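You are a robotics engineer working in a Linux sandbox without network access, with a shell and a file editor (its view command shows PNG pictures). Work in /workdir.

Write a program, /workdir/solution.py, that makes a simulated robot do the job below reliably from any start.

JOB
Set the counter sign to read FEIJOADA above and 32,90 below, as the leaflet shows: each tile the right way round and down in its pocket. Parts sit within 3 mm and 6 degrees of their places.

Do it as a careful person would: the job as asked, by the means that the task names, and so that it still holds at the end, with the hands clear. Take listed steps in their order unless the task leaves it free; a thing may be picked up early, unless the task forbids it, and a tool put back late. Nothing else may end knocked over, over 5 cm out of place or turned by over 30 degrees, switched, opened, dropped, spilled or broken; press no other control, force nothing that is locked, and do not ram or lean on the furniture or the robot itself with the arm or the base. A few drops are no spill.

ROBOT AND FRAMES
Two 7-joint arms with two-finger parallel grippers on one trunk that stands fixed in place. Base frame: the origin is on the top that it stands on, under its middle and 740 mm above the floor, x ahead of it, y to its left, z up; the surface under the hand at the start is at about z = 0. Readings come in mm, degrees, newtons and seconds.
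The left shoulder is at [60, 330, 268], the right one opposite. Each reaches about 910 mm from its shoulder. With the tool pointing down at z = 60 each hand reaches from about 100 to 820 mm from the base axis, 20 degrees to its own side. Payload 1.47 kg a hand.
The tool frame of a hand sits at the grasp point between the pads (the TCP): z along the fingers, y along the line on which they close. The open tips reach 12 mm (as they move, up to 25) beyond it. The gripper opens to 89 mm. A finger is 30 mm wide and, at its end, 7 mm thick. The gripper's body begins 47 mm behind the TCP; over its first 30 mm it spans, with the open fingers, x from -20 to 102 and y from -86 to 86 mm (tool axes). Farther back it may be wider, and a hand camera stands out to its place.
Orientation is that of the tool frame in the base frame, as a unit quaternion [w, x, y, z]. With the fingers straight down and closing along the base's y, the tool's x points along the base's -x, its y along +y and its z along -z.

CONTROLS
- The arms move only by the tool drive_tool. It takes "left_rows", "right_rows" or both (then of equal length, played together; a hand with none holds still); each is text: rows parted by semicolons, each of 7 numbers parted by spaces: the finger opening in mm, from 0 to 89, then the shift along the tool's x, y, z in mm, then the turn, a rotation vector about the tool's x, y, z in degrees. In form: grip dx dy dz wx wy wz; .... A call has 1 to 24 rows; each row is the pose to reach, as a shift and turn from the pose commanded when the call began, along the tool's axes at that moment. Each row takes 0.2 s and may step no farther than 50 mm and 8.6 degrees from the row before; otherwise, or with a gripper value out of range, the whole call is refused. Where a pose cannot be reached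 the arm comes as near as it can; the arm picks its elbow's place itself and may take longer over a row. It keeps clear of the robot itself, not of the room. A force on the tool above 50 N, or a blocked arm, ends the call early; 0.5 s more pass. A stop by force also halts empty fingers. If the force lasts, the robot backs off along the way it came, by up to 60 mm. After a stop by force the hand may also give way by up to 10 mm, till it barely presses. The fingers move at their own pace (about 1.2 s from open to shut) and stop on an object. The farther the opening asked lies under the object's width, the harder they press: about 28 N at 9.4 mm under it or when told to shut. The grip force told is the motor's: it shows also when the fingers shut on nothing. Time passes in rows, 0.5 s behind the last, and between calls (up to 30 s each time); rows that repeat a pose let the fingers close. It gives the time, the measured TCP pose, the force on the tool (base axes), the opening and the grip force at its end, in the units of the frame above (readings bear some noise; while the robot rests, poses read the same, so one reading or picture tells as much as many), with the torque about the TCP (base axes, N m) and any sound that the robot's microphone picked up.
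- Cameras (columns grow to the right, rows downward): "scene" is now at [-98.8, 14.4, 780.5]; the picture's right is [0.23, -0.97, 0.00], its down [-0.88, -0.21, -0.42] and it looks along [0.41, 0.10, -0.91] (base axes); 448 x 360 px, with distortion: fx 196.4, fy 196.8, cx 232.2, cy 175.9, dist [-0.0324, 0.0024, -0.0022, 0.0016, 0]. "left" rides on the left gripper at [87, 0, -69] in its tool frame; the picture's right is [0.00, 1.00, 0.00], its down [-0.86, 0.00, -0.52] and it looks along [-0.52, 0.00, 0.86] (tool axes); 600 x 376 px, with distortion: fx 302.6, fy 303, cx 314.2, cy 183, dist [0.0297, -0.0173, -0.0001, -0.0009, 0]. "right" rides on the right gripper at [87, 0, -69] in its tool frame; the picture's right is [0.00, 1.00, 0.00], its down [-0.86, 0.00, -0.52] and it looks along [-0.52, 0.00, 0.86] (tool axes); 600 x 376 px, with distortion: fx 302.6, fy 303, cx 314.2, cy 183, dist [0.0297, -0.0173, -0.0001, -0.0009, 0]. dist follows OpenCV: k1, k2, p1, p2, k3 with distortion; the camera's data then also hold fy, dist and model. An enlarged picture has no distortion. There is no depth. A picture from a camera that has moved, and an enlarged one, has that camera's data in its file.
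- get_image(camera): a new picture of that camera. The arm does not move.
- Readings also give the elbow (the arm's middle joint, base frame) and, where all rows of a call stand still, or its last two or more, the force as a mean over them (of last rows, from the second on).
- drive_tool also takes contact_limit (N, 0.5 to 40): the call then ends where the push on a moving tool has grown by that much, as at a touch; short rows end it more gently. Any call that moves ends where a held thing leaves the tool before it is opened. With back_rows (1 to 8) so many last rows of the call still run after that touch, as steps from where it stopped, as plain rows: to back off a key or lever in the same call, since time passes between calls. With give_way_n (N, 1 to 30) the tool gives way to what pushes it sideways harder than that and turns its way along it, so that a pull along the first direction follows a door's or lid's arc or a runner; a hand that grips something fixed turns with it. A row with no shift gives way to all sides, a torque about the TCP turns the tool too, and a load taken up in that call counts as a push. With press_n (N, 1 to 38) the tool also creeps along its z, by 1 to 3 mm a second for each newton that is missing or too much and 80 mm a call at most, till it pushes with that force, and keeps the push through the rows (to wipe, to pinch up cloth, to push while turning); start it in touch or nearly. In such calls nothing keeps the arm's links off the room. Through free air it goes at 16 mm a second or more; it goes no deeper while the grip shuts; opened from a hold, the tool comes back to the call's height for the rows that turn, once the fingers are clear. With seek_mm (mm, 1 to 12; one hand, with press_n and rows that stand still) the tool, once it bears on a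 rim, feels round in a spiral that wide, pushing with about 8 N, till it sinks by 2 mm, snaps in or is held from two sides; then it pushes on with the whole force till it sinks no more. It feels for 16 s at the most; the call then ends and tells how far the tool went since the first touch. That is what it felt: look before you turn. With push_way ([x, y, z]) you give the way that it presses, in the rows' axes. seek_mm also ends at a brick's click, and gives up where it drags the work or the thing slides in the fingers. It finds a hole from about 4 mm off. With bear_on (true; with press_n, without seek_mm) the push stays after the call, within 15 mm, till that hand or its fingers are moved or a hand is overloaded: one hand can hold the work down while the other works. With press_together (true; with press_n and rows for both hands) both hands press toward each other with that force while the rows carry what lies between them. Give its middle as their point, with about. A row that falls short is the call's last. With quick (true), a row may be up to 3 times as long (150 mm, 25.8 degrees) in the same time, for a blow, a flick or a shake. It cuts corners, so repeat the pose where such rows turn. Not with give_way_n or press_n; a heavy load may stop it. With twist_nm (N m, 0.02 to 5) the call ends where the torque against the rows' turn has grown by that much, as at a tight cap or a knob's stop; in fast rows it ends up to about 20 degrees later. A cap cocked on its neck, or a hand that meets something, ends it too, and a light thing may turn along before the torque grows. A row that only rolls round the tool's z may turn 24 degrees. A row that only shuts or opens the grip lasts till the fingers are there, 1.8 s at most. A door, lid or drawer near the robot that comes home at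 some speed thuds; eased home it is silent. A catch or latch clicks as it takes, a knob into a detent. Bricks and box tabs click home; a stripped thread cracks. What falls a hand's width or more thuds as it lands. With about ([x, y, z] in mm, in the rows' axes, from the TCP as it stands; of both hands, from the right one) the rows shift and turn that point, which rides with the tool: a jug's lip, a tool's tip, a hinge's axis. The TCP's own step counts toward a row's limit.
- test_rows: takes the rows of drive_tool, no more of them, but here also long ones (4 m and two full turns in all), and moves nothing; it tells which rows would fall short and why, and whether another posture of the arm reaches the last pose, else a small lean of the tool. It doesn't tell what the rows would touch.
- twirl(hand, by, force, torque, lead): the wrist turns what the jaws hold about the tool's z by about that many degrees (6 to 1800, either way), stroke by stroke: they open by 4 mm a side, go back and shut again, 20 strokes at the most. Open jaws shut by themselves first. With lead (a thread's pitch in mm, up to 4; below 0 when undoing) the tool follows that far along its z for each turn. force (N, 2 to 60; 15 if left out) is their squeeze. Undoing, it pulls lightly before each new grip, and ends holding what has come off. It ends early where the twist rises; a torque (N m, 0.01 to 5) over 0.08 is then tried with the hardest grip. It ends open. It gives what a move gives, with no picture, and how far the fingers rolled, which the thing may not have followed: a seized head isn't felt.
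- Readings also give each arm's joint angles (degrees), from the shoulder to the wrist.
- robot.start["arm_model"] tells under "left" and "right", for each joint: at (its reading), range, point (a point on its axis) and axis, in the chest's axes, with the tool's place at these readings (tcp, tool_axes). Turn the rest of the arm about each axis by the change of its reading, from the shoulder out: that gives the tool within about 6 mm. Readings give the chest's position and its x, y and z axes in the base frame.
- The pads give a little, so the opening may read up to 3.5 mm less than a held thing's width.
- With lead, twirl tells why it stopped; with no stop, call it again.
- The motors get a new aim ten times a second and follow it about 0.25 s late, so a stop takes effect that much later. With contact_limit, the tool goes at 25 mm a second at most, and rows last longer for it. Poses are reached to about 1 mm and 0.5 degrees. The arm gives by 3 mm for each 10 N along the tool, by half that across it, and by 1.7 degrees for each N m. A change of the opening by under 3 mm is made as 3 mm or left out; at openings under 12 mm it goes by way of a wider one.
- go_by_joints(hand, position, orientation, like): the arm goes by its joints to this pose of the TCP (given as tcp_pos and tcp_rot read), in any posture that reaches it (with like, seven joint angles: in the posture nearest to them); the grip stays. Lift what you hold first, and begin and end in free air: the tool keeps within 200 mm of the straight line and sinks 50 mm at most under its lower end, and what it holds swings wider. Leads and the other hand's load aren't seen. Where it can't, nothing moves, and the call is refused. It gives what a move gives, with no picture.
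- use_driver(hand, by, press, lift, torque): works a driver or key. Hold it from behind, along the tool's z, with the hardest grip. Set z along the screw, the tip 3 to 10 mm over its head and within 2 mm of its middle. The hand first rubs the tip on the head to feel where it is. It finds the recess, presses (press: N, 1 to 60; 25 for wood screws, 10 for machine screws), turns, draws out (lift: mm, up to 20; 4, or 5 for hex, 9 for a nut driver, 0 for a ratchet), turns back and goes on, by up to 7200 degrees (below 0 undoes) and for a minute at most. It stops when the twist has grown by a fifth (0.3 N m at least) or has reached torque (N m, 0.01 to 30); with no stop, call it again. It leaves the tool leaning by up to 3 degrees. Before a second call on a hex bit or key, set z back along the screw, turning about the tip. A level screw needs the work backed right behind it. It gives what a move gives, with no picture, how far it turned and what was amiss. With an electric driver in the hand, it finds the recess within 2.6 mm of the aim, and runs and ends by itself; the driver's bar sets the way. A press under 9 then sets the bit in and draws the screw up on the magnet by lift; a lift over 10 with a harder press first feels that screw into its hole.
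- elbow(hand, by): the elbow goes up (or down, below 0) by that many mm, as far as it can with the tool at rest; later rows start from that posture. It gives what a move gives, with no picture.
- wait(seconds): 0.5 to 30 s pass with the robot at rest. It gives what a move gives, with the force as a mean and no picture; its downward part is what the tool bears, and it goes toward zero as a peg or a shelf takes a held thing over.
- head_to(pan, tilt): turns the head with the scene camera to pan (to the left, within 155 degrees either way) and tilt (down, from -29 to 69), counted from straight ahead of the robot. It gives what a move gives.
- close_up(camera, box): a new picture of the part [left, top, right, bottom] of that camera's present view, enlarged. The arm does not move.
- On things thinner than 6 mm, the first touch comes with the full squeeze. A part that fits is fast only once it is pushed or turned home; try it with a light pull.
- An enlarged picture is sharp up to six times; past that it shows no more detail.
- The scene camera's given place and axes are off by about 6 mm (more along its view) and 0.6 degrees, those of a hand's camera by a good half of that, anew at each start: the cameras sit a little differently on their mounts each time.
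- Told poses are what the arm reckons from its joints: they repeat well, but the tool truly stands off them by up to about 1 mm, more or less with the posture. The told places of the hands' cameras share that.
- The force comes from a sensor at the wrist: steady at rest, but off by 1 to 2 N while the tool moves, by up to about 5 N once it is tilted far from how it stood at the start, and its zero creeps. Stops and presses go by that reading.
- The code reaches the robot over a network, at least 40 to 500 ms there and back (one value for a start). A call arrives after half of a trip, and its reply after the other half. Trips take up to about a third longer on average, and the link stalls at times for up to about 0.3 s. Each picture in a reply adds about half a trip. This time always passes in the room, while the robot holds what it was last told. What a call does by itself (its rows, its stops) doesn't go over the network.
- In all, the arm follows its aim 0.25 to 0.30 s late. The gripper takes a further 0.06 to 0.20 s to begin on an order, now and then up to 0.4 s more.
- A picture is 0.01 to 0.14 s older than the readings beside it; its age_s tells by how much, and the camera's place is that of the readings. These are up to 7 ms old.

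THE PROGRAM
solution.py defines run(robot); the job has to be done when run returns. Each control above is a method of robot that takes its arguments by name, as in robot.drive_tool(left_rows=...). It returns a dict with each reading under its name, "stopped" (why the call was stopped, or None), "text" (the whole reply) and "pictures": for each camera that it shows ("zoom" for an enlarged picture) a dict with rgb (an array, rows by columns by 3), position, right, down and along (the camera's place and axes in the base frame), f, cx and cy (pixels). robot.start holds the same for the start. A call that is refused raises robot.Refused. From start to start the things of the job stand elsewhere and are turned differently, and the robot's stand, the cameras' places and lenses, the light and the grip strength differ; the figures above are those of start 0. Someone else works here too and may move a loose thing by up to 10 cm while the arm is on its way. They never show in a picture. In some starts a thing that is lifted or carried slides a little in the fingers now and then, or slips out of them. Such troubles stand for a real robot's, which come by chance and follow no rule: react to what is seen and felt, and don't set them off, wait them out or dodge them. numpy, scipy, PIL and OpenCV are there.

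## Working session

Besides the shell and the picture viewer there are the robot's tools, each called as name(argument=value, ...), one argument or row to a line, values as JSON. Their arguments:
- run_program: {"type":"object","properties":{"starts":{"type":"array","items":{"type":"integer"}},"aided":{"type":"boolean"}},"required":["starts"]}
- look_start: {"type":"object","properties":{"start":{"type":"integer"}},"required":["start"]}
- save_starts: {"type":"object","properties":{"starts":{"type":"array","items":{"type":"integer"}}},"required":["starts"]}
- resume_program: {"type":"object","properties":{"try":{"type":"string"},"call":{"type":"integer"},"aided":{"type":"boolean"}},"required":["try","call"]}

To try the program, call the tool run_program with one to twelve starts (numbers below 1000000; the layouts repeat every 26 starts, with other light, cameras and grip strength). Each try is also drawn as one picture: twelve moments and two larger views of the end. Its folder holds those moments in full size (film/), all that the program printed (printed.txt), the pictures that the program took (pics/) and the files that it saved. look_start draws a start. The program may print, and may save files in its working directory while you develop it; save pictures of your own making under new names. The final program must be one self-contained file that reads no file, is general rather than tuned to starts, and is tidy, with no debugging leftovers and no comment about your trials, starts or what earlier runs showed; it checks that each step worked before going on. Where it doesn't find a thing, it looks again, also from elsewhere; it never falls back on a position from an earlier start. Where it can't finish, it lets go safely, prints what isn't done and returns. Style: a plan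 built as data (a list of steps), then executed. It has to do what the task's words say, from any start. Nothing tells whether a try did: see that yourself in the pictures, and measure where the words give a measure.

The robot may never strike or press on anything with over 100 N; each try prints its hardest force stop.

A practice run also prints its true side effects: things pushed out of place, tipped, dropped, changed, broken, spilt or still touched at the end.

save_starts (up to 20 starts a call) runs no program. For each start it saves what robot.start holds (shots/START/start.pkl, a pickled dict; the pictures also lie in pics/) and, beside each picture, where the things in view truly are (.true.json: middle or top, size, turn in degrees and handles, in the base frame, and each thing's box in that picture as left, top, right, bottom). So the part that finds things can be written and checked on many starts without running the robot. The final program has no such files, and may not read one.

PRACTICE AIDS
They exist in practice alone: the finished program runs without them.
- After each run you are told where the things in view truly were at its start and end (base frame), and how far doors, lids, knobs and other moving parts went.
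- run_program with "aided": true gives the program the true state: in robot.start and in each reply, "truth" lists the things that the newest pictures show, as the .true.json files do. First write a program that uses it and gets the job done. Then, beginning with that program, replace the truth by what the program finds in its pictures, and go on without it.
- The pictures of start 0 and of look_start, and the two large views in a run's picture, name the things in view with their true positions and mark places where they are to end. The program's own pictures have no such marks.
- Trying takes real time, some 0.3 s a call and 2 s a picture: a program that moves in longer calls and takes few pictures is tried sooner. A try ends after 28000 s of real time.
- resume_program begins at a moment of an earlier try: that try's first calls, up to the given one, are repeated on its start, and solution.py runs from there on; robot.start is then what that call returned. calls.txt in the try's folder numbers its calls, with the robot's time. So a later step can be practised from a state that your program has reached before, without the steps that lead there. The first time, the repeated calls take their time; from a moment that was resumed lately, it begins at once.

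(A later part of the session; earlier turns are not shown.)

```bash
cd /workdir; cat src/p6_job.py
```

```text
# ------------------------------------------------------------------------------ the job

SHOVE = (120, 120, 45)      # how far the sign may have been moved and turned between two looks
EFFORTS = ((330, 0), (np.inf, 0), (np.inf, 3), (np.inf, 7))     # a grasp's cost limit, and slack


def note(*words):
    open("log.txt", "a").write(" ".join(map(str, words)) + "\n")


def print(*words):
    note(*words)
    str(words[0]).startswith(("Not done", "All")) and __import__("builtins").print(*words)


class Job:
    """The steps of the job. Each one tells whether its aim was seen to be reached."""

    def __init__(self, robot):
        self.body, self.scene, self.reader = Body(robot), Scene(), Reader()
        self.arms = {hand: Arm(robot.start, hand) for hand in SIDES}
        self.planner = Planner(self.arms, self.scene)
        self.busy = "left"          # the hand in use; the other one is parked
        self.held = None            # the tile in that hand, and its grasp
        self.hint = None            # where a tile was last lost
        self.located = False        # the whole sign was seen since a tile was last lowered
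        self.cramped = set()        # the pockets whose tiles had no easy grasp
        self.inspected = set()      # the pockets seen to be right since a tile was last touched

    # Getting about.

    def balls(self, hand):
        load = self.held[1].load if self.held and hand == self.busy else None
        return hand_balls(self.body.gap(hand), load)

    def check_hold(self):
        if self.held and self.body.gap(self.busy) < self.held[1].width - 4:
            glyph, self.held = self.held[0].glyph, None
            self.lose(self.body.pose(self.busy)[:3, 3])
            note("   SLIP", self.body.pose(self.busy)[:3].round(2).tolist(), self.body.reading["clock"])
            raise Setback(f"the {glyph} slipped out of the fingers")

    def drive(self, poses, **options):
        """Take the busy hand straight through the poses; tells why it was stopped, or None."""
        stopped = self.body.drive(self.busy, poses, **options)
        self.check_hold()
        return stopped

    def lose(self, place):
        self.hint = place
        self.scene.forget_view()

    def forget(self, tile):
        self.scene.remove(tile)
        self.lose(tile.place)

    def move(self, hand, goal):
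        """Take an arm to a posture by a clear way."""
        body, arm, refused = self.body, self.arms[hand], []
        other = body.posture(next(name for name in SIDES if name != hand))
        while len(refused) < 4:
            if abs(body.posture(hand) - goal).max() < 1.5:
                return
            way = self.planner.way(hand, body.posture(hand), goal, self.balls(hand), other, refused)
            if way is None:
                break
            for before, posture in way:
                try:
                    stopped = body.swing(hand, posture, arm.tool(posture))
                except Setback as why:
                    note("   move:", str(why)[:50], before.round(), posture.round())
                    refused.append(np.array([before, posture]))
                    break
                self.check_hold()
                if stopped:
                    note("   STOP:", stopped, before.round(), posture.round(), body.posture(hand))
                    body.swing(hand, before, arm.tool(before))
                    raise Setback(f"the {hand} arm was stopped on its way: {stopped}")
            else:
                return
        raise Setback(f"the {hand} arm found no clear way")

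    def travel(self, hand, posture):
        """Take an arm to a posture, with the other arm parked."""
        if hand != self.busy:
            self.move(self.busy, PARKED)
            self.busy = hand
        self.move(hand, posture)

    def hover(self, reach):
        """Go to where a reach begins, and make sure that the arm can follow it."""
        held = self.held
        try:
            self.travel(reach.hand, reach.posture)
            if not self.body.can_drive(reach.hand, reach.poses[1:]):
                note("   ", self.body.reading["text"][:130])
                raise Setback("the arm can't go in this way")
        except Setback:
            if self.held is held:
                self.planner.bar(reach)
            raise

    def go_in(self, reach):
        """Go down a reach as far as it is free; tells how far the tool stays off its end."""
        _, close, end = reach.poses
        self.inspected.clear()
        if not self.drive([close], contact_limit=8):
            self.drive([end], contact_limit=8)
        note("   in", bool(self.body.reading["stopped"]), as_six(inv(end) @ self.body.pose(reach.hand)).round(1))
        return apart(end, self.body.pose(reach.hand))[0]

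    def back_out(self, up):
        self.drive(approach(self.body.aims[self.busy], up)[1::-1])

    # Looking.

    def tiles_in(self, picture, wanted=None):
        """The loose tiles that a picture shows on the table and on the sign. A wanted one that is
        not among them is looked for more closely, and then as a tumbled one."""
        scene, reader, eye, found = self.scene, self.reader, picture.pose[:3, 3], []

        def is_new(point):
            return scene.is_vacant(point) and all(norm(point - tile.place) > 22 for tile in found)

        def on_view(point):
            return is_new(point) and scene.on_view(eye, point[None])[0]

        def on_sign(point):
            return is_new(point) and (abs(apply(inv(scene.face), point)[:2]) < SIGN_HALF).all()

        def add(tile):
            if tile and is_new(tile.place):
                found.append(tile)

        def read(plane, spots, spread, is_open):
            for spot in filter(is_open, spots):
                add(reader.read(picture, shift(*(spot - plane[:3, 3])) @ plane, spread))

        def lacking():
            return wanted and all(tile.glyph != wanted for tile in found)

        table, sign = shift(*eye[:2], TILE[2]), scene.face @ shift(z=TILE[2] - POCKET[2] / 2)
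        read(table, reader.spots(picture, table, 420), FLAT, on_view)
        read(sign, np.vstack([reader.spots(picture, sign, 200), scene.seats]), LOOSE, on_sign)
        for tile in scene.tiles_with(wanted):
            if lacking() and tile.place[2] > TILE[2] + 3 and is_face_up(tile.pose):
                add(reader.read(picture, tile.pose, LOOSE))
        if lacking():
            read(table, reader.lookalikes(picture, wanted, table, 420), FLAT, on_view)
            read(sign, reader.lookalikes(picture, wanted, sign, 200), LOOSE, on_sign)
        if lacking():
            add(reader.tumbled(picture, wanted, shift(*eye[:2]), 420, on_view)
                or reader.tumbled(picture, wanted, scene.face, 200, on_sign))
        return found

    def take_in(self, picture, wanted=None):
        """Note the loose tiles that a picture shows, and which part of the table it shows."""
        scene, eye, hand = self.scene, picture.pose[:3, 3], picture.camera
        found = self.tiles_in(picture, wanted)
        new = [(t.glyph, *t.place.round().tolist(), float(round(t.pose[2, 2], 1))) for t in found if not any(
            o.glyph == t.glyph and norm(o.place - t.place) < 5 for o in scene.tiles)]
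        new and note("   saw", new)
        for tile in found:
            near = [old for old in scene.tiles if norm(old.place - tile.place) < 22]
            if all(tile.sharpness > min(0.8 * old.sharpness, 1.0) for old in near):
                scene.tiles = [old for old in scene.tiles if old not in near and (
                    old.glyph != tile.glyph or TEXT.count(tile.glyph) > 1)] + [tile]
        fingers = carried(self.body.pose(hand)[None], self.balls(hand))[0]
        shading = np.vstack([self.planner.other_parts(hand),
                             fingers[norm(fingers[:, :3] - eye, axis=1) > 70]])
        points = scene.unseen
        scene.unseen = points[~picture.shows(points, 38) | scene.hides(eye, points)
                              | shaded(eye, points, shading)
                              | (norm(points - eye, axis=1) > min(480, 1.7 * eye[2]))]
        return found

    def look_down(self, point, heading=None, hands=None, distances=(290, 380)):
        """A picture of a point from above, by the first hand that can take one, or None."""
        hands = hands or sorted(SIDES, key=lambda name: name != self.busy)
        for hand in hands[:1] if self.held else hands:
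            posture = self.planner.view(hand, point, heading, distances)
            if posture is not None:
                try:
                    self.travel(hand, posture)
                except Setback as why:
                    print(why)
                    continue
                if not self.held:
                    self.body.grip(hand, max(self.body.orders[hand], 40))
                return self.body.picture(hand)
        return None

    def find(self, glyph):
        """A loose tile with this character. Till one shows, the table is searched, and then
        once more from other sides."""
        scene = self.scene
        for heading in (None, 150):
            while len(scene.unseen) and not scene.tiles_with(glyph):
                near = scene.face[:3, 3] if self.hint is None else self.hint
                points = scene.unseen
                weights = np.exp(-norm(points - near, axis=1) / (130 if self.hint is None else 60))
                point = points[np.argmax((norm(points[:, None] - points, axis=2) < 130) @ weights)]
                picture = self.look_down(point, heading)
                note("   search", glyph, point.round(), len(points), bool(picture))
                if picture:
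                    self.take_in(picture, glyph)
                scene.unseen = scene.unseen[norm(scene.unseen - point, axis=1) > 70]
                for tile in scene.tiles_with(glyph):
                    if not is_face_up(tile.pose):
                        self.look_closer(tile)
            if scene.tiles_with(glyph):
                self.hint = None
                return scene.tiles_with(glyph)[0]
            scene.forget_view()
        raise Impasse(f"no tile {glyph} is to be seen")

    def look_closer(self, tile):
        """Replace a tile that was seen from afar with what shows there from close by; tells
        whether there was such a look."""
        picture = tile.sharpness < 1.2 and self.look_down(tile.place, distances=(190, 230))
        if picture:
            self.scene.remove(tile)
            self.take_in(picture, tile.glyph)
        return bool(picture)

    def check_face(self, picture, tile):
        """Make sure that a tile on edge has its face to the camera, if it is thought to."""
        if picture.facing(tile.pose) > 0.3 and not self.reader.shows_face(
                picture, tile.glyph, tile.pose):
            if not tile.sharpness:
                self.forget(tile)
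            tile.pose, tile.sharpness = about_face(tile.pose), 0.0
            raise Setback("the tile's face is not on this side")

    def look_again(self, picture, tile, reach):
        """The tile as the hand that hovers over it sees it, if it is still about there."""
        found = self.take_in(picture, tile.glyph)
        angles = (0, 180) if tile.glyph in EITHER_WAY_UP else (0,)
        for seen, angle in itertools.product(found, angles):
            pose = seen.pose @ turn(Z, angle)
            if seen.glyph == tile.glyph and np.less(apart(pose, tile.pose), (20, 12)).all():
                seen.pose = pose
                return seen
        if tile in self.scene.tiles:
            self.forget(tile)
            self.planner.bar(reach)
        raise Setback("the tile was not where it had been seen")

    def measure_sign(self, picture):
        """The sign's face as a picture shows it, or None where it is not near its known place."""
        scene = self.scene
        here, elsewhere = (find_sign(picture, scene.sign, halves, scene.seated)[1]
                           for halves in ((0, 0, 0), (40, 64, 9)))
        if here < max(elsewhere - 0.1, 0.25):
            note("   sign gone", here, elsewhere, scene.sign)
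            return None
        face, marks = fit_sign(picture, scene.face, set(range(len(POCKETS))) - scene.seated,
                               (1.5, 1.5, 0.4, 0.05, 0.05, 0.4))
        note("   sign", as_six(inv(scene.face) @ face).round(2)[[0, 1, 2, 5]], len(marks))
        if len(marks) < 8:
            return None
        scene.face = on_table(place_of(face @ inv(FACE))) @ FACE
        return face

    def locate_sign(self):
        """Look at the whole sign, in case it was moved."""
        scene = self.scene
        for heading in (180, 120, 240):
            picture = self.look_down(scene.face[:3, 3], heading)
            place, score = (find_sign(picture, scene.sign, SHOVE, scene.seated) if picture
                            else (None, 0))
            note("   locate", place, scene.sign, score)
            if score > 0.6:
                if (abs(place - scene.sign) > (3, 3, 1.5)).any():
                    scene.face = on_table(place) @ FACE
                self.measure_sign(picture)
                self.located = True
                return
        raise Setback("the sign is not to be seen")

    def measure_grasp(self, picture):
        """Find how the tile truly lies in the fingers; tells whether it shows there."""
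        tile, grasp = self.held
        tool = self.body.pose(self.busy)
        pads, pose = tool @ shift(z=20), tool @ grasp.load
        slides = nudge(grid(span(12, 2), [0], span(12, 2), [0], span(36, 6), [0]))
        poses = pads @ slides @ inv(pads) @ pose
        scores = self.reader.scores(picture, tile.glyph, poses)[:, 0]
        clamped = abs(grasp.pose[:2, 1]) > 0.7
        fits = [self.reader.fit(picture, tile.glyph, guess, np.r_[
                    np.where(clamped, 0.5, 2), 1.5, np.where(clamped, roll, 0.2), 0.2])
                for guess, roll in ((pose, 0.7), (poses[scores.argmax()], 6))]
        scores = [self.reader.score(picture, tile.glyph, fit) for fit in fits]
        fit = fits[int(scores[1] > scores[0] + 0.02)]
        note("   held", tile.glyph, as_six(inv(pose) @ fit).round(2), np.round(scores, 2),
             round(grasp.pose[0, 0], 2))
        if max(scores) > 0.75:
            self.held = tile, replace(grasp, pose=inv(fit) @ tool)
        return max(scores) > 0.75

    def is_seated(self, picture, pocket):
        """Whether a picture from close by shows the right tile level and down in a pocket."""
        glyph, place = TEXT[pocket], self.scene.face @ seat(pocket)
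        if picture.sharpness(place[:3, 3]) < 1.2:
            return False
        poses = place @ on_table(grid(span(6, 1.5), span(6, 1.5), [0]))
        guess = poses[self.reader.scores(picture, glyph, poses).argmax()]
        pose = self.reader.fit(picture, glyph, guess, (3, 3, 2, 3, 3, 6))
        six, score = as_six(inv(place) @ pose), self.reader.score(picture, glyph, pose)
        note("   seated", glyph, six.round(1), round(score, 2))
        return score > 0.75 and norm(six[:2]) < 7 and six[2] < 1.5 and norm(six[3:]) < 5

    # Handling a tile.

    def fetch(self, pocket):
        """Find the tile for a pocket and take it. One in a tight spot is drawn out instead, or
        else looked at from close by, or else gone for with less room to spare."""
        scene, planner, tile = self.scene, self.planner, self.find(TEXT[pocket])
        for limit, scene.slack in EFFORTS[pocket in self.cramped:]:
            if scene.slack and self.look_closer(tile):
                return None
            reach = planner.to_tile(tile, pocket, self.busy, limit)
            if reach:
                return self.take(tile, pocket, reach)
            self.cramped.add(pocket)
            drag = planner.to_drag(tile)
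            if drag:
                return self.drag(tile, *drag)
        scene.remove(tile)
        self.hint = None
        raise Impasse(f"the {tile.glyph} is out of reach")

    def take(self, tile, pocket, reach):
        """Go to a tile, look at it again, grip it and lift it."""
        body, planner, hand, grasp = self.body, self.planner, reach.hand, reach.grasp
        note("  take", tile.glyph, hand, tile.place.round(), "cost", round(grasp.cost), grasp.width,
             round(reach.strain), reach.posture.round())
        self.hover(reach)
        body.grip(hand, grasp.opening)
        picture = body.picture(hand)
        if self.is_seated(picture, pocket):
            self.scene.fill(pocket)
            return
        if is_face_up(tile.pose):
            tile = self.look_again(picture, tile, reach)
        else:
            self.check_face(picture, tile)
        reach = planner.reach(hand, grasp, tile.pose, grasp.opening, tile)
        if reach is None:
            raise Setback("the tile needs another grasp")
        off = self.go_in(reach)
        if off < 3:
            body.grip(hand, grasp.width - 12)
        if off < 3 and abs(body.gap(hand) - grasp.width) < 3.5:
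            self.scene.remove(tile)
            self.held = tile, grasp
        else:
            body.grip(hand, grasp.opening)
        self.back_out(upward(tile.pose))
        if not self.held:
            planner.bar(reach)
            self.forget(tile)
            raise Setback("the fingers did not get hold of the tile")

    def drag(self, tile, reach, step):
        """Press the shut fingers on a tile and draw it over the table."""
        body, hand = self.body, reach.hand
        note("  drag", tile.glyph, hand, tile.place.round(), step.round(), round(reach.strain), reach.posture.round())
        body.grip(hand, 0)
        self.hover(reach)
        self.planner.bar(reach)
        touch = reach.poses[-1]
        felt = self.go_in(reach) < 4 and self.drive([shift(z=-7) @ touch], stride=1, contact_limit=4)
        if felt:
            self.drive([shift(*step) @ body.aims[hand]], stride=7, press_n=7,
                       push_way=(touch[:3, :3].T @ -Z).tolist())
            note("   drawn", body.reading["stopped"], (body.pose(hand) - touch)[:3, 3].round(1))
        tile.pose = shift(*(body.pose(hand) - touch)[:2, 3]) @ tile.pose
        tile.sharpness = 0.0
        self.back_out(Z)
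        if not felt:
            self.forget(tile)
            raise Setback("the tile was not felt where it had been seen")

    def let_go(self, opening, up):
        self.held = None
        self.body.grip(self.busy, opening)
        self.back_out(up)

    def lay_down(self, pocket=None):
        """Put the held tile on a free part of the table."""
        hand, (tile, grasp) = self.busy, self.held
        near = self.body.pose(hand)[:3, 3]
        reach = (self.planner.to_stop(hand, grasp, near, pocket)
                 or self.planner.to_stop(hand, grasp, near))
        if reach is None:
            raise Impasse("there is no free place on the table")
        note("  lay", reach.target[:3, 3].round(), reach.posture.round())
        self.hover(reach)
        known = self.measure_grasp(self.body.picture(hand))
        reach.grasp = self.held[1]
        if self.go_in(reach) > (8 if known else 16):
            self.scene.tiles.append(Tile("?", reach.target))
            self.back_out(Z)
            raise Setback("something lies where the tile was to go")
        self.scene.tiles.append(Tile(tile.glyph, reach.target))
        self.let_go(grasp.opening, Z)

    def lower(self, tool, face):
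        """Lower the held tile till the tool is at its pose; tells whether it got there. Where it
        stops on the pocket's bevelled rim, its height tells how far off it is, and it is tried
        again where the pocket most likely lies."""
        axes = face[:3, :3]

        def at(*offset):
            return shift(*(axes @ offset)) @ tool

        self.inspected.clear()
        if self.drive([at(0, 0, 30), at(0, 0, 12)], stride=8, contact_limit=6):
            return False
        offsets, lifts = grid(span(4.5, 0.25), span(4.5, 0.25)), span(2, 0.25)[:, None]
        odds = np.exp(-lifts ** 2) / (1 + (offsets ** 2).sum(1))
        for _ in range(14):
            aim = offsets[odds.sum(0).argmax()]
            self.drive([at(*aim, 11)])
            self.drive([at(*aim, -0.5)], stride=2, contact_limit=5)
            *place, height = (self.body.pose(self.busy)[:3, 3] - tool[:3, 3]) @ axes
            note("   down", aim.round(1), np.round(place, 1), round(height, 1))
            if not 2 < height < POCKET[2] + 2.3:
                return height <= 2
            off = abs(offsets - place).max(1)
            rim = np.minimum(3.4 + 0.85 * off, 5.6) + lifts
            odds *= np.exp(-((rim - height) / 0.6) ** 2) + 0.03
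            odds *= np.clip(np.minimum(off, abs(offsets - aim).max(1)) / 0.8, 0.3, 1)
        return False

    def insert(self, pocket, reach):
        """Measure tile and pocket in one picture, lower the tile in, let go and look."""
        body, scene, hand = self.body, self.scene, self.busy
        note("  insert", round(reach.strain), reach.posture.round())
        self.hover(reach)
        picture, within = body.picture(hand), inv(scene.face) @ reach.target
        if not (self.measure_grasp(picture) and self.planner.spares_sign(self.held[1])):
            self.held = self.held[0], replace(self.held[1], seats=False)
            raise Setback("the tile does not lie well in the fingers")
        grasp, face = self.held[1], self.measure_sign(picture)
        if face is None and not self.located:
            self.locate_sign()
            raise Setback("the pocket was not where it had been seen")
        face, self.located = scene.face if face is None else face, False
        up, tool = face[:3, 2], face @ within @ grasp.pose
        if not self.lower(tool, face):
            self.back_out(up)
            raise Setback("the tile did not go down into its pocket")
        self.let_go(grasp.width + 8, up)
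        picture = body.picture(hand)
        if not self.is_seated(picture, pocket):
            self.lose(tool[:3, 3])
            self.take_in(picture, TEXT[pocket])
            raise Setback("the tile does not sit in its pocket")
        scene.fill(pocket)

    # The steps.

    def clear_view(self):
        """Lift both hands above everything, and swing them out of the head camera's way."""
        for hand in SIDES:
            pose = self.body.pose(hand)
            x, _, z = pose[:3, 3]
            self.body.drive(hand, [shift(min(400 - x, 0), 0, max(380 - z, 0)) @ pose], stride=40)
        for hand in SIDES:
            self.move(hand, PARKED)
        return True

    def survey(self):
        """Find the sign, the leaflet and the wall with the head camera."""
        for pan in (0, 25, -25):
            self.body.call("head_to", pan=pan, tilt=65)
            picture = self.body.picture("scene")
            sign, score = find_sign(picture, (320, 0, -90), (220, 520, 45))
            if score > 0.6:
                leaflet, _ = find_leaflet(picture, sign)
                self.scene.face, self.scene.leaflet = on_table(sign) @ FACE, on_table(leaflet)
                self.scene.wall = find_wall(picture, leaflet)
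                self.scene.forget_view()
                return True
        return False

    def calibrate(self, hand):
        """Look at the sign from three sides to learn how a hand's camera truly sits."""
        scene, views = self.scene, []
        for heading in (90, 180, 270):
            picture = self.look_down(scene.face[:3, 3], heading, [hand])
            if picture:
                sign, _ = find_sign(picture, scene.sign, SHOVE)
                _, marks = fit_sign(picture, on_table(sign) @ FACE, range(len(POCKETS)),
                                    (6, 6, 6, 1, 1, 1))
                if len(marks) > 60:
                    views.append((picture, marks))
                    found = sign
        if len(views) < 2:
            return False
        sign, mount, misfit = fit_mount(views, found)
        note("calibrated", hand, sign.round(2), mount.round(2), [len(m) for _, m in views], round(misfit, 2))
        if misfit > 1.5:
            return False
        error = np.r_[(sign - scene.sign)[:2], 0]
        if norm(error) < 25:        # the head camera was off by this much
            scene.leaflet, scene.wall = shift(*error) @ scene.leaflet, scene.wall + error[0]
        scene.face, self.body.mounts[hand] = on_table(sign) @ FACE, mount
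        for picture, _ in views:
            self.take_in(Picture(picture.data, hand, mount))
        return True

    def set_tile(self, pocket):
        """Bring the right tile one stage nearer to sitting in a pocket."""
        if pocket in self.scene.seated:
            return True
        if self.held and self.held[0].glyph != TEXT[pocket]:
            self.lay_down()
        if not self.held:
            try:
                self.fetch(pocket)
            finally:
                self.scene.slack = 0.0
        if self.held:
            reach = self.planner.to_pocket(self.busy, self.held[1], pocket)
            if reach:
                self.insert(pocket, reach)
            else:
                self.lay_down(pocket)
        return pocket in self.scene.seated

    def inspect(self):
        """Look at every set tile from close by; one that is not down in its pocket counts as
        loose again."""
        scene = self.scene
        if self.held:
            self.lay_down()
        if scene.seated - self.inspected:
            self.locate_sign()
        for pocket in sorted(scene.seated, key=lambda k: abs(abs(POCKETS[k][0]) - 80)):
            place, looked = (scene.face @ seat(pocket))[:3, 3], False
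            for heading in (90, 270):
                picture = pocket not in self.inspected and self.look_down(
                    place, heading, distances=(190, 230))
                if picture:
                    note("  inspect", pocket, heading)
                    looked = True
                    self.inspected |= {k for k in scene.seated - self.inspected
                                       if self.is_seated(picture, k)}
            if looked and pocket not in self.inspected:
                scene.seated.remove(pocket)
                self.lose(place)
        return True

    def withdraw(self):
        """Put down what is still held, and take the hand away."""
        if self.held:
            self.lay_down()
        self.move(self.busy, PARKED)
        return True


@dataclass
class Step:
    name: str
    action: callable
    arguments: tuple = ()
    tries: int = 3
    needed: bool = False        # nothing more can be done without it

    def carry_out(self):
        """Try till the action tells that it has worked; tells whether it did."""
        for _ in range(self.tries):
            try:
                if self.action(*self.arguments):
                    return True
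            except (Setback, ValueError, cv2.error) as why:
                print(f"{self.name}: {why}")
                isinstance(why, Setback) or note(__import__("traceback").format_exc())
            except Impasse as why:
                print(f"{self.name}: {why}")
                break
        return False


def make_plan(job):
    """The steps in their order. The later rounds only mend what an inspection finds amiss."""
    looking = [Step("clear the view", job.clear_view, needed=True),
               Step("find the sign", job.survey, needed=True)]
    looking += [Step(f"calibrate the {hand} camera", job.calibrate, (hand,))
                for hand in ("right", "left")]
    setting = [Step(f"set the {glyph}", job.set_tile, (pocket,), tries=20)
               for pocket, glyph in enumerate(TEXT)]
    return looking + 3 * (setting + [Step("inspect the sign", job.inspect)])


def run(robot):
    job = Job(robot)
    try:
        for step in make_plan(job):
            if not step.carry_out() and step.needed:
                print(f"Not done: {step.name}.")
                break
    finally:
        if not Step("withdraw", job.withdraw, tries=4).carry_out():
            print("Not done: the hand could not be emptied and withdrawn.")
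    missing = [glyph for pocket, glyph in enumerate(TEXT) if pocket not in job.scene.seated]
    print(f"Not done: {', '.join(missing)} not set." if missing else "All tiles are set.")
    note("END", job.body.reading["clock"])
```

```bash
cd /workdir; cat src/p0_head.py src/p1_geom.py src/p2_vision.py
```

```text
"""Set the counter sign to read FEIJOADA above and 32,90 below.

The hand cameras find the sign and read the tiles. Each tile is then gripped by its top and
bottom edge, measured in the hand, felt into its pocket and looked at again. A tile that cannot
go straight to its pocket is first laid down on a free part of the table.
Lengths are in mm and angles in degrees; a pose is a 4 x 4 matrix.
"""
import heapq
import itertools
from dataclasses import dataclass, field, replace

import cv2
import numpy as np
from scipy.ndimage import grey_closing
from scipy.optimize import least_squares
from scipy.spatial.transform import Rotation

# ------------------------------------------------------------------------------ the things

TEXT = "FEIJOADA3290"
TILE = np.array([32.0, 42.0, 18.0])
POCKET = np.array([32.8, 42.8, 6.0])
POCKETS = [(40.0 * i - 140.0, 22.0) for i in range(8)] + [(u, -50.0) for u in (-40, 0, 56, 96)]
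SIGN_HALF, SIGN_HEIGHT, SIGN_SLOPE = (180.0, 93.0), 48.4, 15.0
SHEET_WIDTH, SHEET_LENGTH, SHEET_SLOPE, LEAFLET_DEPTH = 420.0, 304.0, 60.0, 193.0
EITHER_WAY_UP = "IO0"

# Outlines of the characters about the middle of a tile, in twentieths of a millimetre.
GLYPHS = {
@GLYPHS@
}

# ------------------------------------------------------------------------------ geometry

X, Y, Z = np.eye(3)
inv, norm = np.linalg.inv, np.linalg.norm


def nudge(six):
    """The pose (or poses) for a shift followed by a rotation vector."""
    six = np.asarray(six, float)
    pose = np.tile(np.eye(4), six.shape[:-1] + (1, 1))
    pose[..., :3, :3] = Rotation.from_rotvec(six[..., 3:], degrees=True).as_matrix()
    pose[..., :3, 3] = six[..., :3]
    return pose


def as_six(pose):
    return np.r_[pose[:3, 3], Rotation.from_matrix(pose[:3, :3]).as_rotvec(degrees=True)]


def shift(x=0.0, y=0.0, z=0.0):
    return nudge([x, y, z, 0, 0, 0])


def turn(axis, angle):
    return nudge(np.r_[0, 0, 0, axis * angle])


def apply(pose, points):
    """Points carried by one pose, or by each of a stack of poses."""
    return points @ np.swapaxes(pose[..., :3, :3], -1, -2) + (
        pose[:3, 3] if pose.ndim == 2 else pose[:, None, :3, 3])


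def grid(*axes):
    return np.stack(np.meshgrid(*axes, indexing="ij"), -1).reshape(-1, len(axes)).astype(float)


def span(half, step):
    return np.arange(-int(half / step), int(half / step) + 1) * step


def square(half, step):
    """Rows and columns of points on a plane."""
    steps = span(half, step)
    return grid(steps, steps, [0]).astype(np.float32).reshape(len(steps), -1, 3)


def apart(a, b):
    """Distance and angle between two poses."""
    six = as_six(inv(a) @ b)
    return norm(six[:3]), norm(six[3:])


def on_table(places):
    """Poses for rows of x, y and heading."""
    places = np.asarray(places, float)
    six = np.zeros(places.shape[:-1] + (6,))
    six[..., [0, 1, 5]] = places
    return nudge(six)


def place_of(pose):
    return np.r_[pose[:2, 3], np.degrees(np.arctan2(pose[1, 0], pose[0, 0]))]


# The sign's face and the leaflet's sheet, from their places on the table: x along the writing,
# y up the page, z out of it. A tile has the same axes, from the middle of its printed face.
FACE = shift(z=SIGN_HEIGHT) @ turn(X, SIGN_SLOPE)
SHEET = shift(y=-LEAFLET_DEPTH / 2, z=2.0) @ turn(X, SHEET_SLOPE)


def seat(pocket):
    """The pose of a tile that is down in a pocket, from the sign's face."""
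    return shift(*POCKETS[pocket], TILE[2] - POCKET[2])


def top_of(pose):
    """The pose of a tile's uppermost side in the tile's own axes, and the tile's size along the
    axes of that side. Where the tile stands on edge, x points out of its face."""
    axis = abs(pose[2, :3]).argmax()
    up, ahead = np.eye(3)[axis] * np.sign(pose[2, axis]), X if axis == 2 else Z
    top = np.eye(4)
    top[:3, :3] = np.array([ahead, np.cross(up, ahead), up]).T
    size = abs(TILE @ top[:3, :3])
    top[:3, 3] = (up * size[2] - Z * TILE[2]) / 2
    return top, size


def upward(pose):
    """The direction out of a tile's uppermost side."""
    return (pose @ top_of(pose)[0])[:3, 2]


def about_face(pose):
    """A tile's pose, turned half round where it lies."""
    top, _ = top_of(pose)
    return pose @ top @ turn(Z, 180) @ inv(top)


def is_face_up(pose):
    return pose[2, 2] > 0.7


@dataclass(eq=False)
class Tile:
    glyph: str
    pose: np.ndarray
    sharpness: float = 0.0      # pixels per millimetre of the picture that it was read in

    @property
    def place(self):
        """The middle of its uppermost side."""
        return (self.pose @ top_of(self.pose)[0])[:3, 3]


# ------------------------------------------------------------------------------ seeing

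TEMPLATE_STEP = 1.8
CORNERS = np.array([[-0.5, -0.5], [0.5, -0.5], [0.5, 0.5], [-0.5, 0.5]])
FLAT, LOOSE = (9, 9, 0, 0, 0, 30), (9, 9, 6, 8, 8, 30)      # how far a tile's pose may be off


class Picture:
    """A camera's picture, with its told pose and the pose corrected by its mount's error."""

    def __init__(self, data, camera, mount):
        self.data, self.camera = data, camera
        self.rgb = np.asarray(data["rgb"], np.float32)
        _, self.green, self.blue = self.rgb.transpose(2, 0, 1).copy()
        self.yellow = np.maximum(self.green - 0.8 * self.blue, 0)
        self.told = shift(*data["position"])
        axes = np.array([data["right"], data["down"], data["along"]], float).T
        self.told[:3, :3] = Rotation.from_matrix(axes).as_matrix()
        self.pose = self.told @ nudge(mount)

    def showing(self, glyph):
        """The image in which a character stands out best from its tile."""
        return self.yellow if glyph.isdigit() else self.green

    def pixels(self, local):
        """Pixels of points in the camera's axes; far off the picture for what it can't see."""
        data = self.data
        depth = np.maximum(local[..., 2], 1.0)
        x, y = local[..., 0] / depth, local[..., 1] / depth
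        r2 = x * x + y * y
        k1, k2, p1, p2, k3 = (float(k) for k in data.get("dist", (0, 0, 0, 0, 0)))
        gain = 1 + r2 * (k1 + r2 * (k2 + r2 * k3))
        u = x * gain + 2 * p1 * x * y + p2 * (r2 + 2 * x * x)
        v = y * gain + 2 * p2 * x * y + p1 * (r2 + 2 * y * y)
        pixels = np.stack([data["f"] * u + data["cx"],
                           data.get("fy", data["f"]) * v + data["cy"]], -1)
        pixels[(r2 > 3) | (depth <= 1)] = -1e4
        return pixels

    def project(self, pose, points):
        return self.pixels(apply((inv(self.pose) @ pose).astype(points.dtype), points))

    def shows(self, points, border):
        pixels = self.project(np.eye(4), points)
        return ((pixels > border) & (pixels + border < self.green.shape[::-1])).all(1)

    def sharpness(self, point):
        return self.data["f"] / norm(point - self.pose[:3, 3])

    def facing(self, pose):
        """How squarely a face is turned to the camera, from -1 to 1."""
        eye = apply(inv(pose), self.pose[:3, 3])
        return eye[2] / norm(eye)


def sample(image, pixels):
    """The image at a two-dimensional array of pixels; NaN beyond its border."""
    return cv2.remap(image, pixels.astype(np.float32), None, cv2.INTER_LINEAR,
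                     borderMode=cv2.BORDER_CONSTANT, borderValue=(np.nan,) * 3)


def likeness(picture, image, poses, points, patterns, prepare=None):
    """Correlation of the image with each pattern (a column) laid at each pose (a row)."""
    patterns = patterns - patterns.mean(0)
    patterns = (patterns / norm(patterns, axis=0)).astype(np.float32)
    scores = []
    for first in range(0, len(poses), 2000):
        seen = sample(image, picture.project(poses[first:first + 2000],
                                             points.astype(np.float32)))
        inside, seen = np.isfinite(seen), np.nan_to_num(seen)
        seen = (prepare(seen) if prepare else seen) * inside
        seen = (seen - seen.sum(1, keepdims=True) / (inside.sum(1, keepdims=True) + 1e-6)) * inside
        scores.append(seen @ patterns / (norm(seen, axis=1, keepdims=True) + 1e-3))
    return np.vstack(scores)


def best_place(picture, image, model, around, searches):
    """The place on the table (x, y, heading) where a patterned face fits best, and how well."""
    face, points, pattern = model
    for halves, steps in searches:
        places = around + grid(*(span(half, step) for half, step in zip(halves, steps)))
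        scores = likeness(picture, image, on_table(places) @ face, points, pattern[:, None])[:, 0]
        around = places[scores.argmax()]
    return around, scores.max()


def matches(picture, image, plane, half, template, angles):
    """The poses in a plane at which an image looks like a template, the best first."""
    points, middle = square(half, TEMPLATE_STEP), np.array(template.shape) // 2
    view, peaks, poses = np.nan_to_num(sample(image, picture.project(plane, points))), [], []
    grain = np.float32(np.indices(view.shape).sum(0) % 2 * 8)       # lets plain areas score low
    for angle in angles:
        spin = cv2.getRotationMatrix2D((len(view) // 2,) * 2, -angle, 1)
        scores = cv2.matchTemplate(cv2.warpAffine(view, spin, view.shape) + grain,
                                   np.float32(template), cv2.TM_CCOEFF_NORMED)
        for at in np.argwhere((scores > 0.72) & (scores == cv2.dilate(scores, np.ones((9, 9))))):
            peaks.append((scores[tuple(at)], angle, *points[tuple(at + middle)]))
    for _, angle, *point in sorted(peaks, reverse=True):
        pose = plane @ turn(Z, angle) @ shift(*point)
        if all(norm((pose - other)[:3, 3]) > 12 for other in poses):
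            poses.append(pose)
    return poses


def sign_model(filled):
    points = grid(span(196, 7.0), span(110, 11.0), [0])
    beyond = (abs(points[:, None, :2] - POCKETS) - POCKET[:2] / 2).max(2)
    green = (abs(points[:, :2] + (0, 2)) < np.subtract(SIGN_HALF, 7.5)).all(1)
    pattern = np.where(beyond.min(1) < 0, 0.0, np.where(green, 1.0, -1.0))
    free = (beyond[:, list(filled)] > 8).all(1)
    return FACE, points[free], pattern[free]


def find_sign(picture, around, halves, filled=()):
    """Look for the green face with its grey pockets, amid brown wood, within some way of a
    place; tells where it fits best, and how well."""
    red, green, _ = cv2.GaussianBlur(picture.rgb, (0, 0), 0.7).transpose(2, 0, 1)
    hue = (green - red) / (green + red + 10)
    face, points, pattern = sign_model(filled)
    near = np.minimum(halves, (40, 64, 9))
    if (near < halves).any():
        around, _ = best_place(picture, hue, (face, points[::2], pattern[::2]), around,
                               [(halves, (15, 15, 9))])
    return best_place(picture, hue, (face, points, pattern), around,
                      [(near, (5, 4, 3)), ((4, 4, 2), (1, 1, 0.5))])


def find_leaflet(picture, sign_place):
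    """Look behind the sign for the border of the white sheet."""
    points, pattern = [], []
    for depth, value in ((22, 1), (6, 1), (-7, -1), (-22, -1)):
        half, top = SHEET_WIDTH / 2 - depth, SHEET_LENGTH - depth
        ring = np.vstack([grid(np.linspace(-half, half, 20), [depth, top], [0]),
                          grid([-half, half], np.linspace(depth, top, 14), [0])])
        points.append(ring)
        pattern += [value] * len(ring)
    return best_place(picture, picture.rgb.min(2), (SHEET, np.vstack(points), np.array(pattern)),
                      sign_place + [290, 0, 0],
                      [((160, 260, 36), (14, 14, 6)), ((14, 14, 6), (2, 2, 1))])


def find_wall(picture, leaflet_place):
    """How far ahead the wooden top ends, to both sides of the leaflet."""
    xs, ys = leaflet_place[0] + np.arange(0, 400, 4.0), np.arange(280, 420, 10.0)
    points = grid(xs, leaflet_place[1] + np.r_[-ys, ys], [0]).reshape(len(xs), -1, 3)
    red, green, _ = np.nan_to_num(sample(picture.rgb, picture.project(np.eye(4), points))).T
    wood = (red > 1.05 * green).mean(0)
    return xs[np.argmax(np.cumsum(wood - wood[:20].mean() / 2))]


def edges_of(rings, step):
    """Points along closed outlines, each with the direction to the right of the line."""
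    points, normals = [], []
    for ring in rings:
        for a, b in zip(ring, np.roll(ring, -1, 0)):
            length = norm(b - a)
            count = int(length / step)
            for part in (np.arange(count) + 1) / (count + 1):
                points.append([*(a + part * (b - a)), 0.0])
                normals.append([(b - a)[1] / length, (a - b)[0] / length, 0.0])
    return np.array(points).reshape(-1, 3), np.array(normals).reshape(-1, 3)


def find_marks(picture, image, pose, edges, reach):
    """Where dark-to-bright edges truly lie: rows of model point, pixel and pixel-to-mm normal."""
    points, normals = edges
    if len(points) == 0:
        return np.zeros((0, 7))
    sides = np.cross(Z, normals)
    blur = max(0.8 / picture.sharpness(apply(pose, points).mean(0)), 0.4)
    step, edge = blur / 4, 6
    across = span(reach + edge * step, step)
    lines = points[:, None] + across[:, None] * normals[:, None]
    values = np.mean([sample(image, picture.project(pose, lines + t * sides[:, None]))
                      for t in (-0.8, 0.0, 0.8)], 0)
    whole, values = np.isfinite(values).all(1), np.nan_to_num(values)
    slope = cv2.GaussianBlur(np.gradient(values, axis=1), (13, 1), 2.5)
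    rows, best = np.arange(len(points)), slope[:, edge:-edge].argmax(1) + edge
    before, peak, after = (slope[rows, best + k] for k in (-1, 0, 1))
    dark, bright = values[rows, best - edge], values[rows, best + edge]
    good = whole & (bright > 1.25 * dark + 4) & (peak > np.maximum(before, after))
    offset = across[best] + step * (after - before) / (2 * (2 * peak - before - after) + 1e-9)
    found = (points + offset[:, None] * normals)[good]
    pixel = picture.project(pose, found)
    along = picture.project(pose, found + sides[good]) - pixel
    normal = along[:, ::-1] * [-1, 1] / norm(along, axis=1, keepdims=True)
    return np.c_[points[good], pixel, normal / picture.sharpness(pose[:3, 3])]


def misses(picture, seen_from_camera, marks):
    """How far each mark lies off the model's edge, in mm across the line of sight."""
    pixels = picture.pixels(apply(seen_from_camera, marks[:, :3]))
    return ((pixels - marks[:, 3:5]) * marks[:, 5:7]).sum(1)


def share_met(picture, image, pose, edges, slack=0.3):
    """The share of a model's edges that the image shows at their places."""
    off = misses(picture, inv(picture.pose) @ pose, find_marks(picture, image, pose, edges, 1.5))
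    return (abs(off) < slack + slack / picture.sharpness(pose[:3, 3])).sum() / len(edges[0])


def settle(picture, image, pose, edges, spread, reaches):
    """Move a pose, within a spread for each of its six freedoms, till its edges fit."""
    spread = np.asarray(spread, float)
    free, six, to_camera = spread > 0, np.zeros(6), inv(picture.pose) @ pose
    noise = 0.1 + 0.3 / picture.sharpness(pose[:3, 3])
    for reach in reaches:
        marks = find_marks(picture, image, pose @ nudge(six), edges, reach)
        if len(marks) < 8:
            break

        def errors(values):
            six[free] = values
            off = misses(picture, to_camera @ nudge(six), marks) / noise
            return np.r_[off / (1 + off * off / 4) ** 0.25, values / spread[free]]

        six[free] = least_squares(errors, six[free], max_nfev=12, xtol=1e-3).x
    return pose @ nudge(six)


def fit_sign(picture, face, pockets, spread):
    """The sign's face as a picture shows it, and the marks on the rims of some empty pockets."""
    edges = edges_of([CORNERS * POCKET[:2] + POCKETS[k] for k in pockets], 7.0)
    red, green, _ = cv2.blur(picture.rgb, (3, 3)).transpose(2, 0, 1)
    painted = cv2.erode(np.uint8(green > 1.12 * red), np.ones((2, 2)))
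    tiles = red > 1.2 * np.median(np.r_[green[painted > 0], 60])
    image = np.where(cv2.dilate(painted, np.ones((17, 17))) & ~tiles, picture.green, np.nan)
    face = settle(picture, image, face, edges, spread, (4, 2.5, 1.5))
    marks = find_marks(picture, image, face, edges, 1.5)
    return face, marks[abs(misses(picture, inv(picture.pose) @ face, marks)) < 0.8]


def fit_mount(views, sign):
    """The sign's place and the error of a camera's mount, from pictures and their marks, and
    the misfit that is left: under 1 where the pictures agree."""
    spread = np.r_[[3.5] * 3, [0.35] * 3, ([0.4] * 3 + [0.06] * 3) * len(views)]

    def errors(values):
        face, (mount, *wobbles) = on_table(values[:3]) @ FACE, nudge(values[3:].reshape(-1, 6))
        off = np.concatenate([misses(picture, inv(picture.told @ mount @ wobble) @ face, marks)
                              for (picture, marks), wobble in zip(views, wobbles)])
        return np.r_[off / 0.4, values[3:] / spread]

    fit = least_squares(errors, np.r_[sign, 0 * spread], max_nfev=20)
    return fit.x[:3], fit.x[3:9], np.sqrt(np.mean(fit.fun ** 2))


class Reader:
    """Reads the characters on tiles and measures where the tiles are."""

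    RAISED = 1.1        # how far the characters stand out of the face
    SHAPE = (17, 21)
    POINTS = grid(np.linspace(-14, 14, SHAPE[0]), np.linspace(-19, 19, SHAPE[1]), [-RAISED / 2])

    def __init__(self):
        self.edges, self.patterns = {}, {}
        for name, text in GLYPHS.items():
            rings = [np.array([pair.split(",") for pair in ring.split()], float) / 20
                     for ring in text.split("|")]
            ink = np.zeros((420, 320), np.float32)
            cv2.fillPoly(ink, [np.int32(np.round(ring * 10 + (160, 210))) for ring in rings], 1.0)
            ink = cv2.GaussianBlur(ink, (0, 0), 10)
            self.patterns[name] = -sample(ink, self.POINTS[None, :, :2] * 10 + (160, 210))[0]
            areas = [cv2.contourArea(np.float32(ring), True) for ring in rings]
            rings = [ring if (area > 0) == (abs(area) == max(np.abs(areas))) else ring[::-1]
                     for ring, area in zip(rings, areas)]
            self.edges[name] = edges_of(rings, 2.0)

    def without_shadows(self, faces):
        """The brightness of each point of some faces, against the ground around it."""
        faces = faces.reshape(-1, *self.SHAPE)
        return (faces / (grey_closing(faces, (1, 6, 6)) + 5)).reshape(len(faces), -1)

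    def scores(self, picture, glyphs, poses):
        """The likeness of each pose (a row) to each character (a column), all of one colour."""
        patterns = np.array([self.patterns[glyph] for glyph in glyphs]).T
        return likeness(picture, picture.showing(glyphs[0]), poses, self.POINTS, patterns,
                        self.without_shadows)

    def outline(self, picture, glyph, pose):
        """The edges of a raised character as the camera sees it: the near ones at their foot."""
        points, normals = self.edges[glyph]
        near = ((apply(inv(pose), picture.pose[:3, 3]) - points) * normals).sum(1) > 0
        return points - np.outer(near, self.RAISED * Z), normals

    def fit(self, picture, glyph, pose, spread):
        return settle(picture, picture.showing(glyph), pose, self.outline(picture, glyph, pose),
                      spread, (2.5, 1.5, 1.0))

    def score(self, picture, glyph, pose):
        """How well this character shows at this pose: up to 1."""
        if not picture.shows(apply(pose, self.POINTS), 0).all():
            return 0.0
        met = share_met(picture, picture.showing(glyph), pose, self.outline(picture, glyph, pose))
        return (self.scores(picture, glyph, pose[None])[0, 0] + met) / 2

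    def has_colour(self, picture, tile):
        """Whether a figure stands on yellow, or a letter on white."""
        ground = self.POINTS[self.patterns[tile.glyph] > -0.07]
        red, green, blue = sample(picture.rgb, picture.project(tile.pose, ground[None]))[0].T
        yellow, painted = np.median(blue) < 0.76 * np.median(green), green > 1.2 * red + 5
        return yellow == tile.glyph.isdigit() and painted.mean() < 0.12

    @staticmethod
    def is_stripe(picture, tile):
        """Whether what was read as an I is just a dark stripe, with no tile's outline round it."""
        border = edges_of([CORNERS[::-1] * TILE[:2]], 2.5)
        return tile.glyph == "I" and share_met(picture, picture.blue, tile.pose, border, 0.6) < 0.32

    def spots(self, picture, plane, half):
        """Points on a plane where dark strokes lie on a white or yellow ground."""
        points = square(half, 1.5)
        view = np.nan_to_num(sample(picture.rgb, picture.project(plane, points)))
        disc = cv2.getStructuringElement(cv2.MORPH_ELLIPSE, (9, 9))
        red, green, blue = cv2.morphologyEx(view, cv2.MORPH_CLOSE, disc).transpose(2, 0, 1)
        white, spots = (blue > 0.66 * red) & (green < 1.2 * red), []
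        for glare in (0, 0.12):
            yellow = (blue < (0.45 + glare) * green) & (green > 0.6 * red)
            ink = (view[..., 1] < (0.6 + glare) * green) & (green > 45) & (white | yellow)
            density = cv2.GaussianBlur(np.float32(ink), (0, 0), 5.5)
            peaks = (density > 0.11) & (density == cv2.dilate(density, np.ones((15, 15))))
            spots += [spot for spot in points[peaks] if all(norm(spot - old) > 4 for old in spots)]
        return apply(plane, np.array(spots, float).reshape(-1, 3))

    def read(self, picture, around, spread):
        """The tile that lies near a pose, turned any way, or None."""
        if picture.sharpness(around[:3, 3]) < 0.45 or not picture.shows(around[None, :3, 3], 0):
            return None
        poses = around @ on_table(grid(span(6, 2.0), span(6, 2.0), np.arange(0, 360, 12.0)))
        colours = sample(picture.rgb, picture.project(around, self.POINTS[None] / 2))[0]
        _, green, blue = np.nan_to_num(colours).mean(0)
        glyphs = [glyph for glyph in GLYPHS if glyph.isdigit() == (blue < 0.82 * green)]
        scores = self.scores(picture, glyphs, poses)
        best, best_score = None, 0.8
        for column in np.argsort(-scores.max(0))[:3]:
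            if scores[:, column].max() > max(0.55, scores.max() - 0.15):
                glyph = glyphs[column]
                pose = self.fit(picture, glyph, poses[scores[:, column].argmax()], spread)
                tile = Tile(glyph, pose, picture.sharpness(pose[:3, 3]))
                score = self.score(picture, glyph, pose)
                if (score > best_score and self.has_colour(picture, tile)
                        and not self.is_stripe(picture, tile)):
                    best, best_score = tile, score
        return best

    def lookalikes(self, picture, glyph, plane, half):
        """Points on a plane where there is something like this character."""
        poses = matches(picture, picture.showing(glyph), plane, half,
                        self.patterns[glyph].reshape(self.SHAPE), range(0, 360, 12))
        return np.array([pose[:3, 3] for pose in poses]).reshape(-1, 3)

    def tumbled(self, picture, glyph, ground, half, is_open):
        """A tile of this character's colour that lies face down or stands on edge on some ground,
        or None. Its face is taken to be turned away from the camera unless it shows."""
        image, best, best_score = picture.yellow if glyph.isdigit() else picture.blue, None, 0.7
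        for rest in (turn(X, 180), turn(Y, 90), turn(X, 90)):
            top, size = top_of(rest)
            us, vs = (span(side / 2 + 5.5, TEMPLATE_STEP) for side in size[:2])
            inside = np.minimum(size[0] / 2 - abs(us)[:, None], size[1] / 2 - abs(vs))
            edges = edges_of([CORNERS[::-1] * size[:2]], 2.5)
            for pose in matches(picture, image, ground @ shift(z=size[2]), half,
                                np.clip(inside / 1.5, -1, 1), range(0, 180, 12)):
                if picture.sharpness(pose[:3, 3]) > 0.6 and is_open(pose[:3, 3]):
                    pose = settle(picture, image, pose, edges, (4, 4, 0, 0, 0, 8), (3, 1.5))
                    side = sample(image, picture.project(pose, grid(us, vs, [0])[None]))[0]
                    dark, bright = np.percentile(side[inside.ravel() > 3], (4, 90))
                    score = share_met(picture, image, pose, edges, 0.5)
                    if dark > max(0.8 * bright, 85) and score > best_score:
                        best, best_score = pose @ inv(top), score
        if best is None:
            return None
        near, far = sorted((best, about_face(best)), key=lambda pose: -picture.facing(pose))
        return Tile(glyph, near if self.shows_face(picture, glyph, near) else far,
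                    picture.sharpness(best[:3, 3]))

    def shows_face(self, picture, glyph, pose):
        """Whether any character of this one's colour shows near a pose, either way up."""
        poses = pose @ on_table(grid(span(6, 1.5), span(6, 1.5), (0, 180)))
        glyphs = [other for other in GLYPHS if other.isdigit() == glyph.isdigit()]
        return picture.facing(pose) > 0.1 and self.scores(picture, glyphs, poses).max() > 0.65
```

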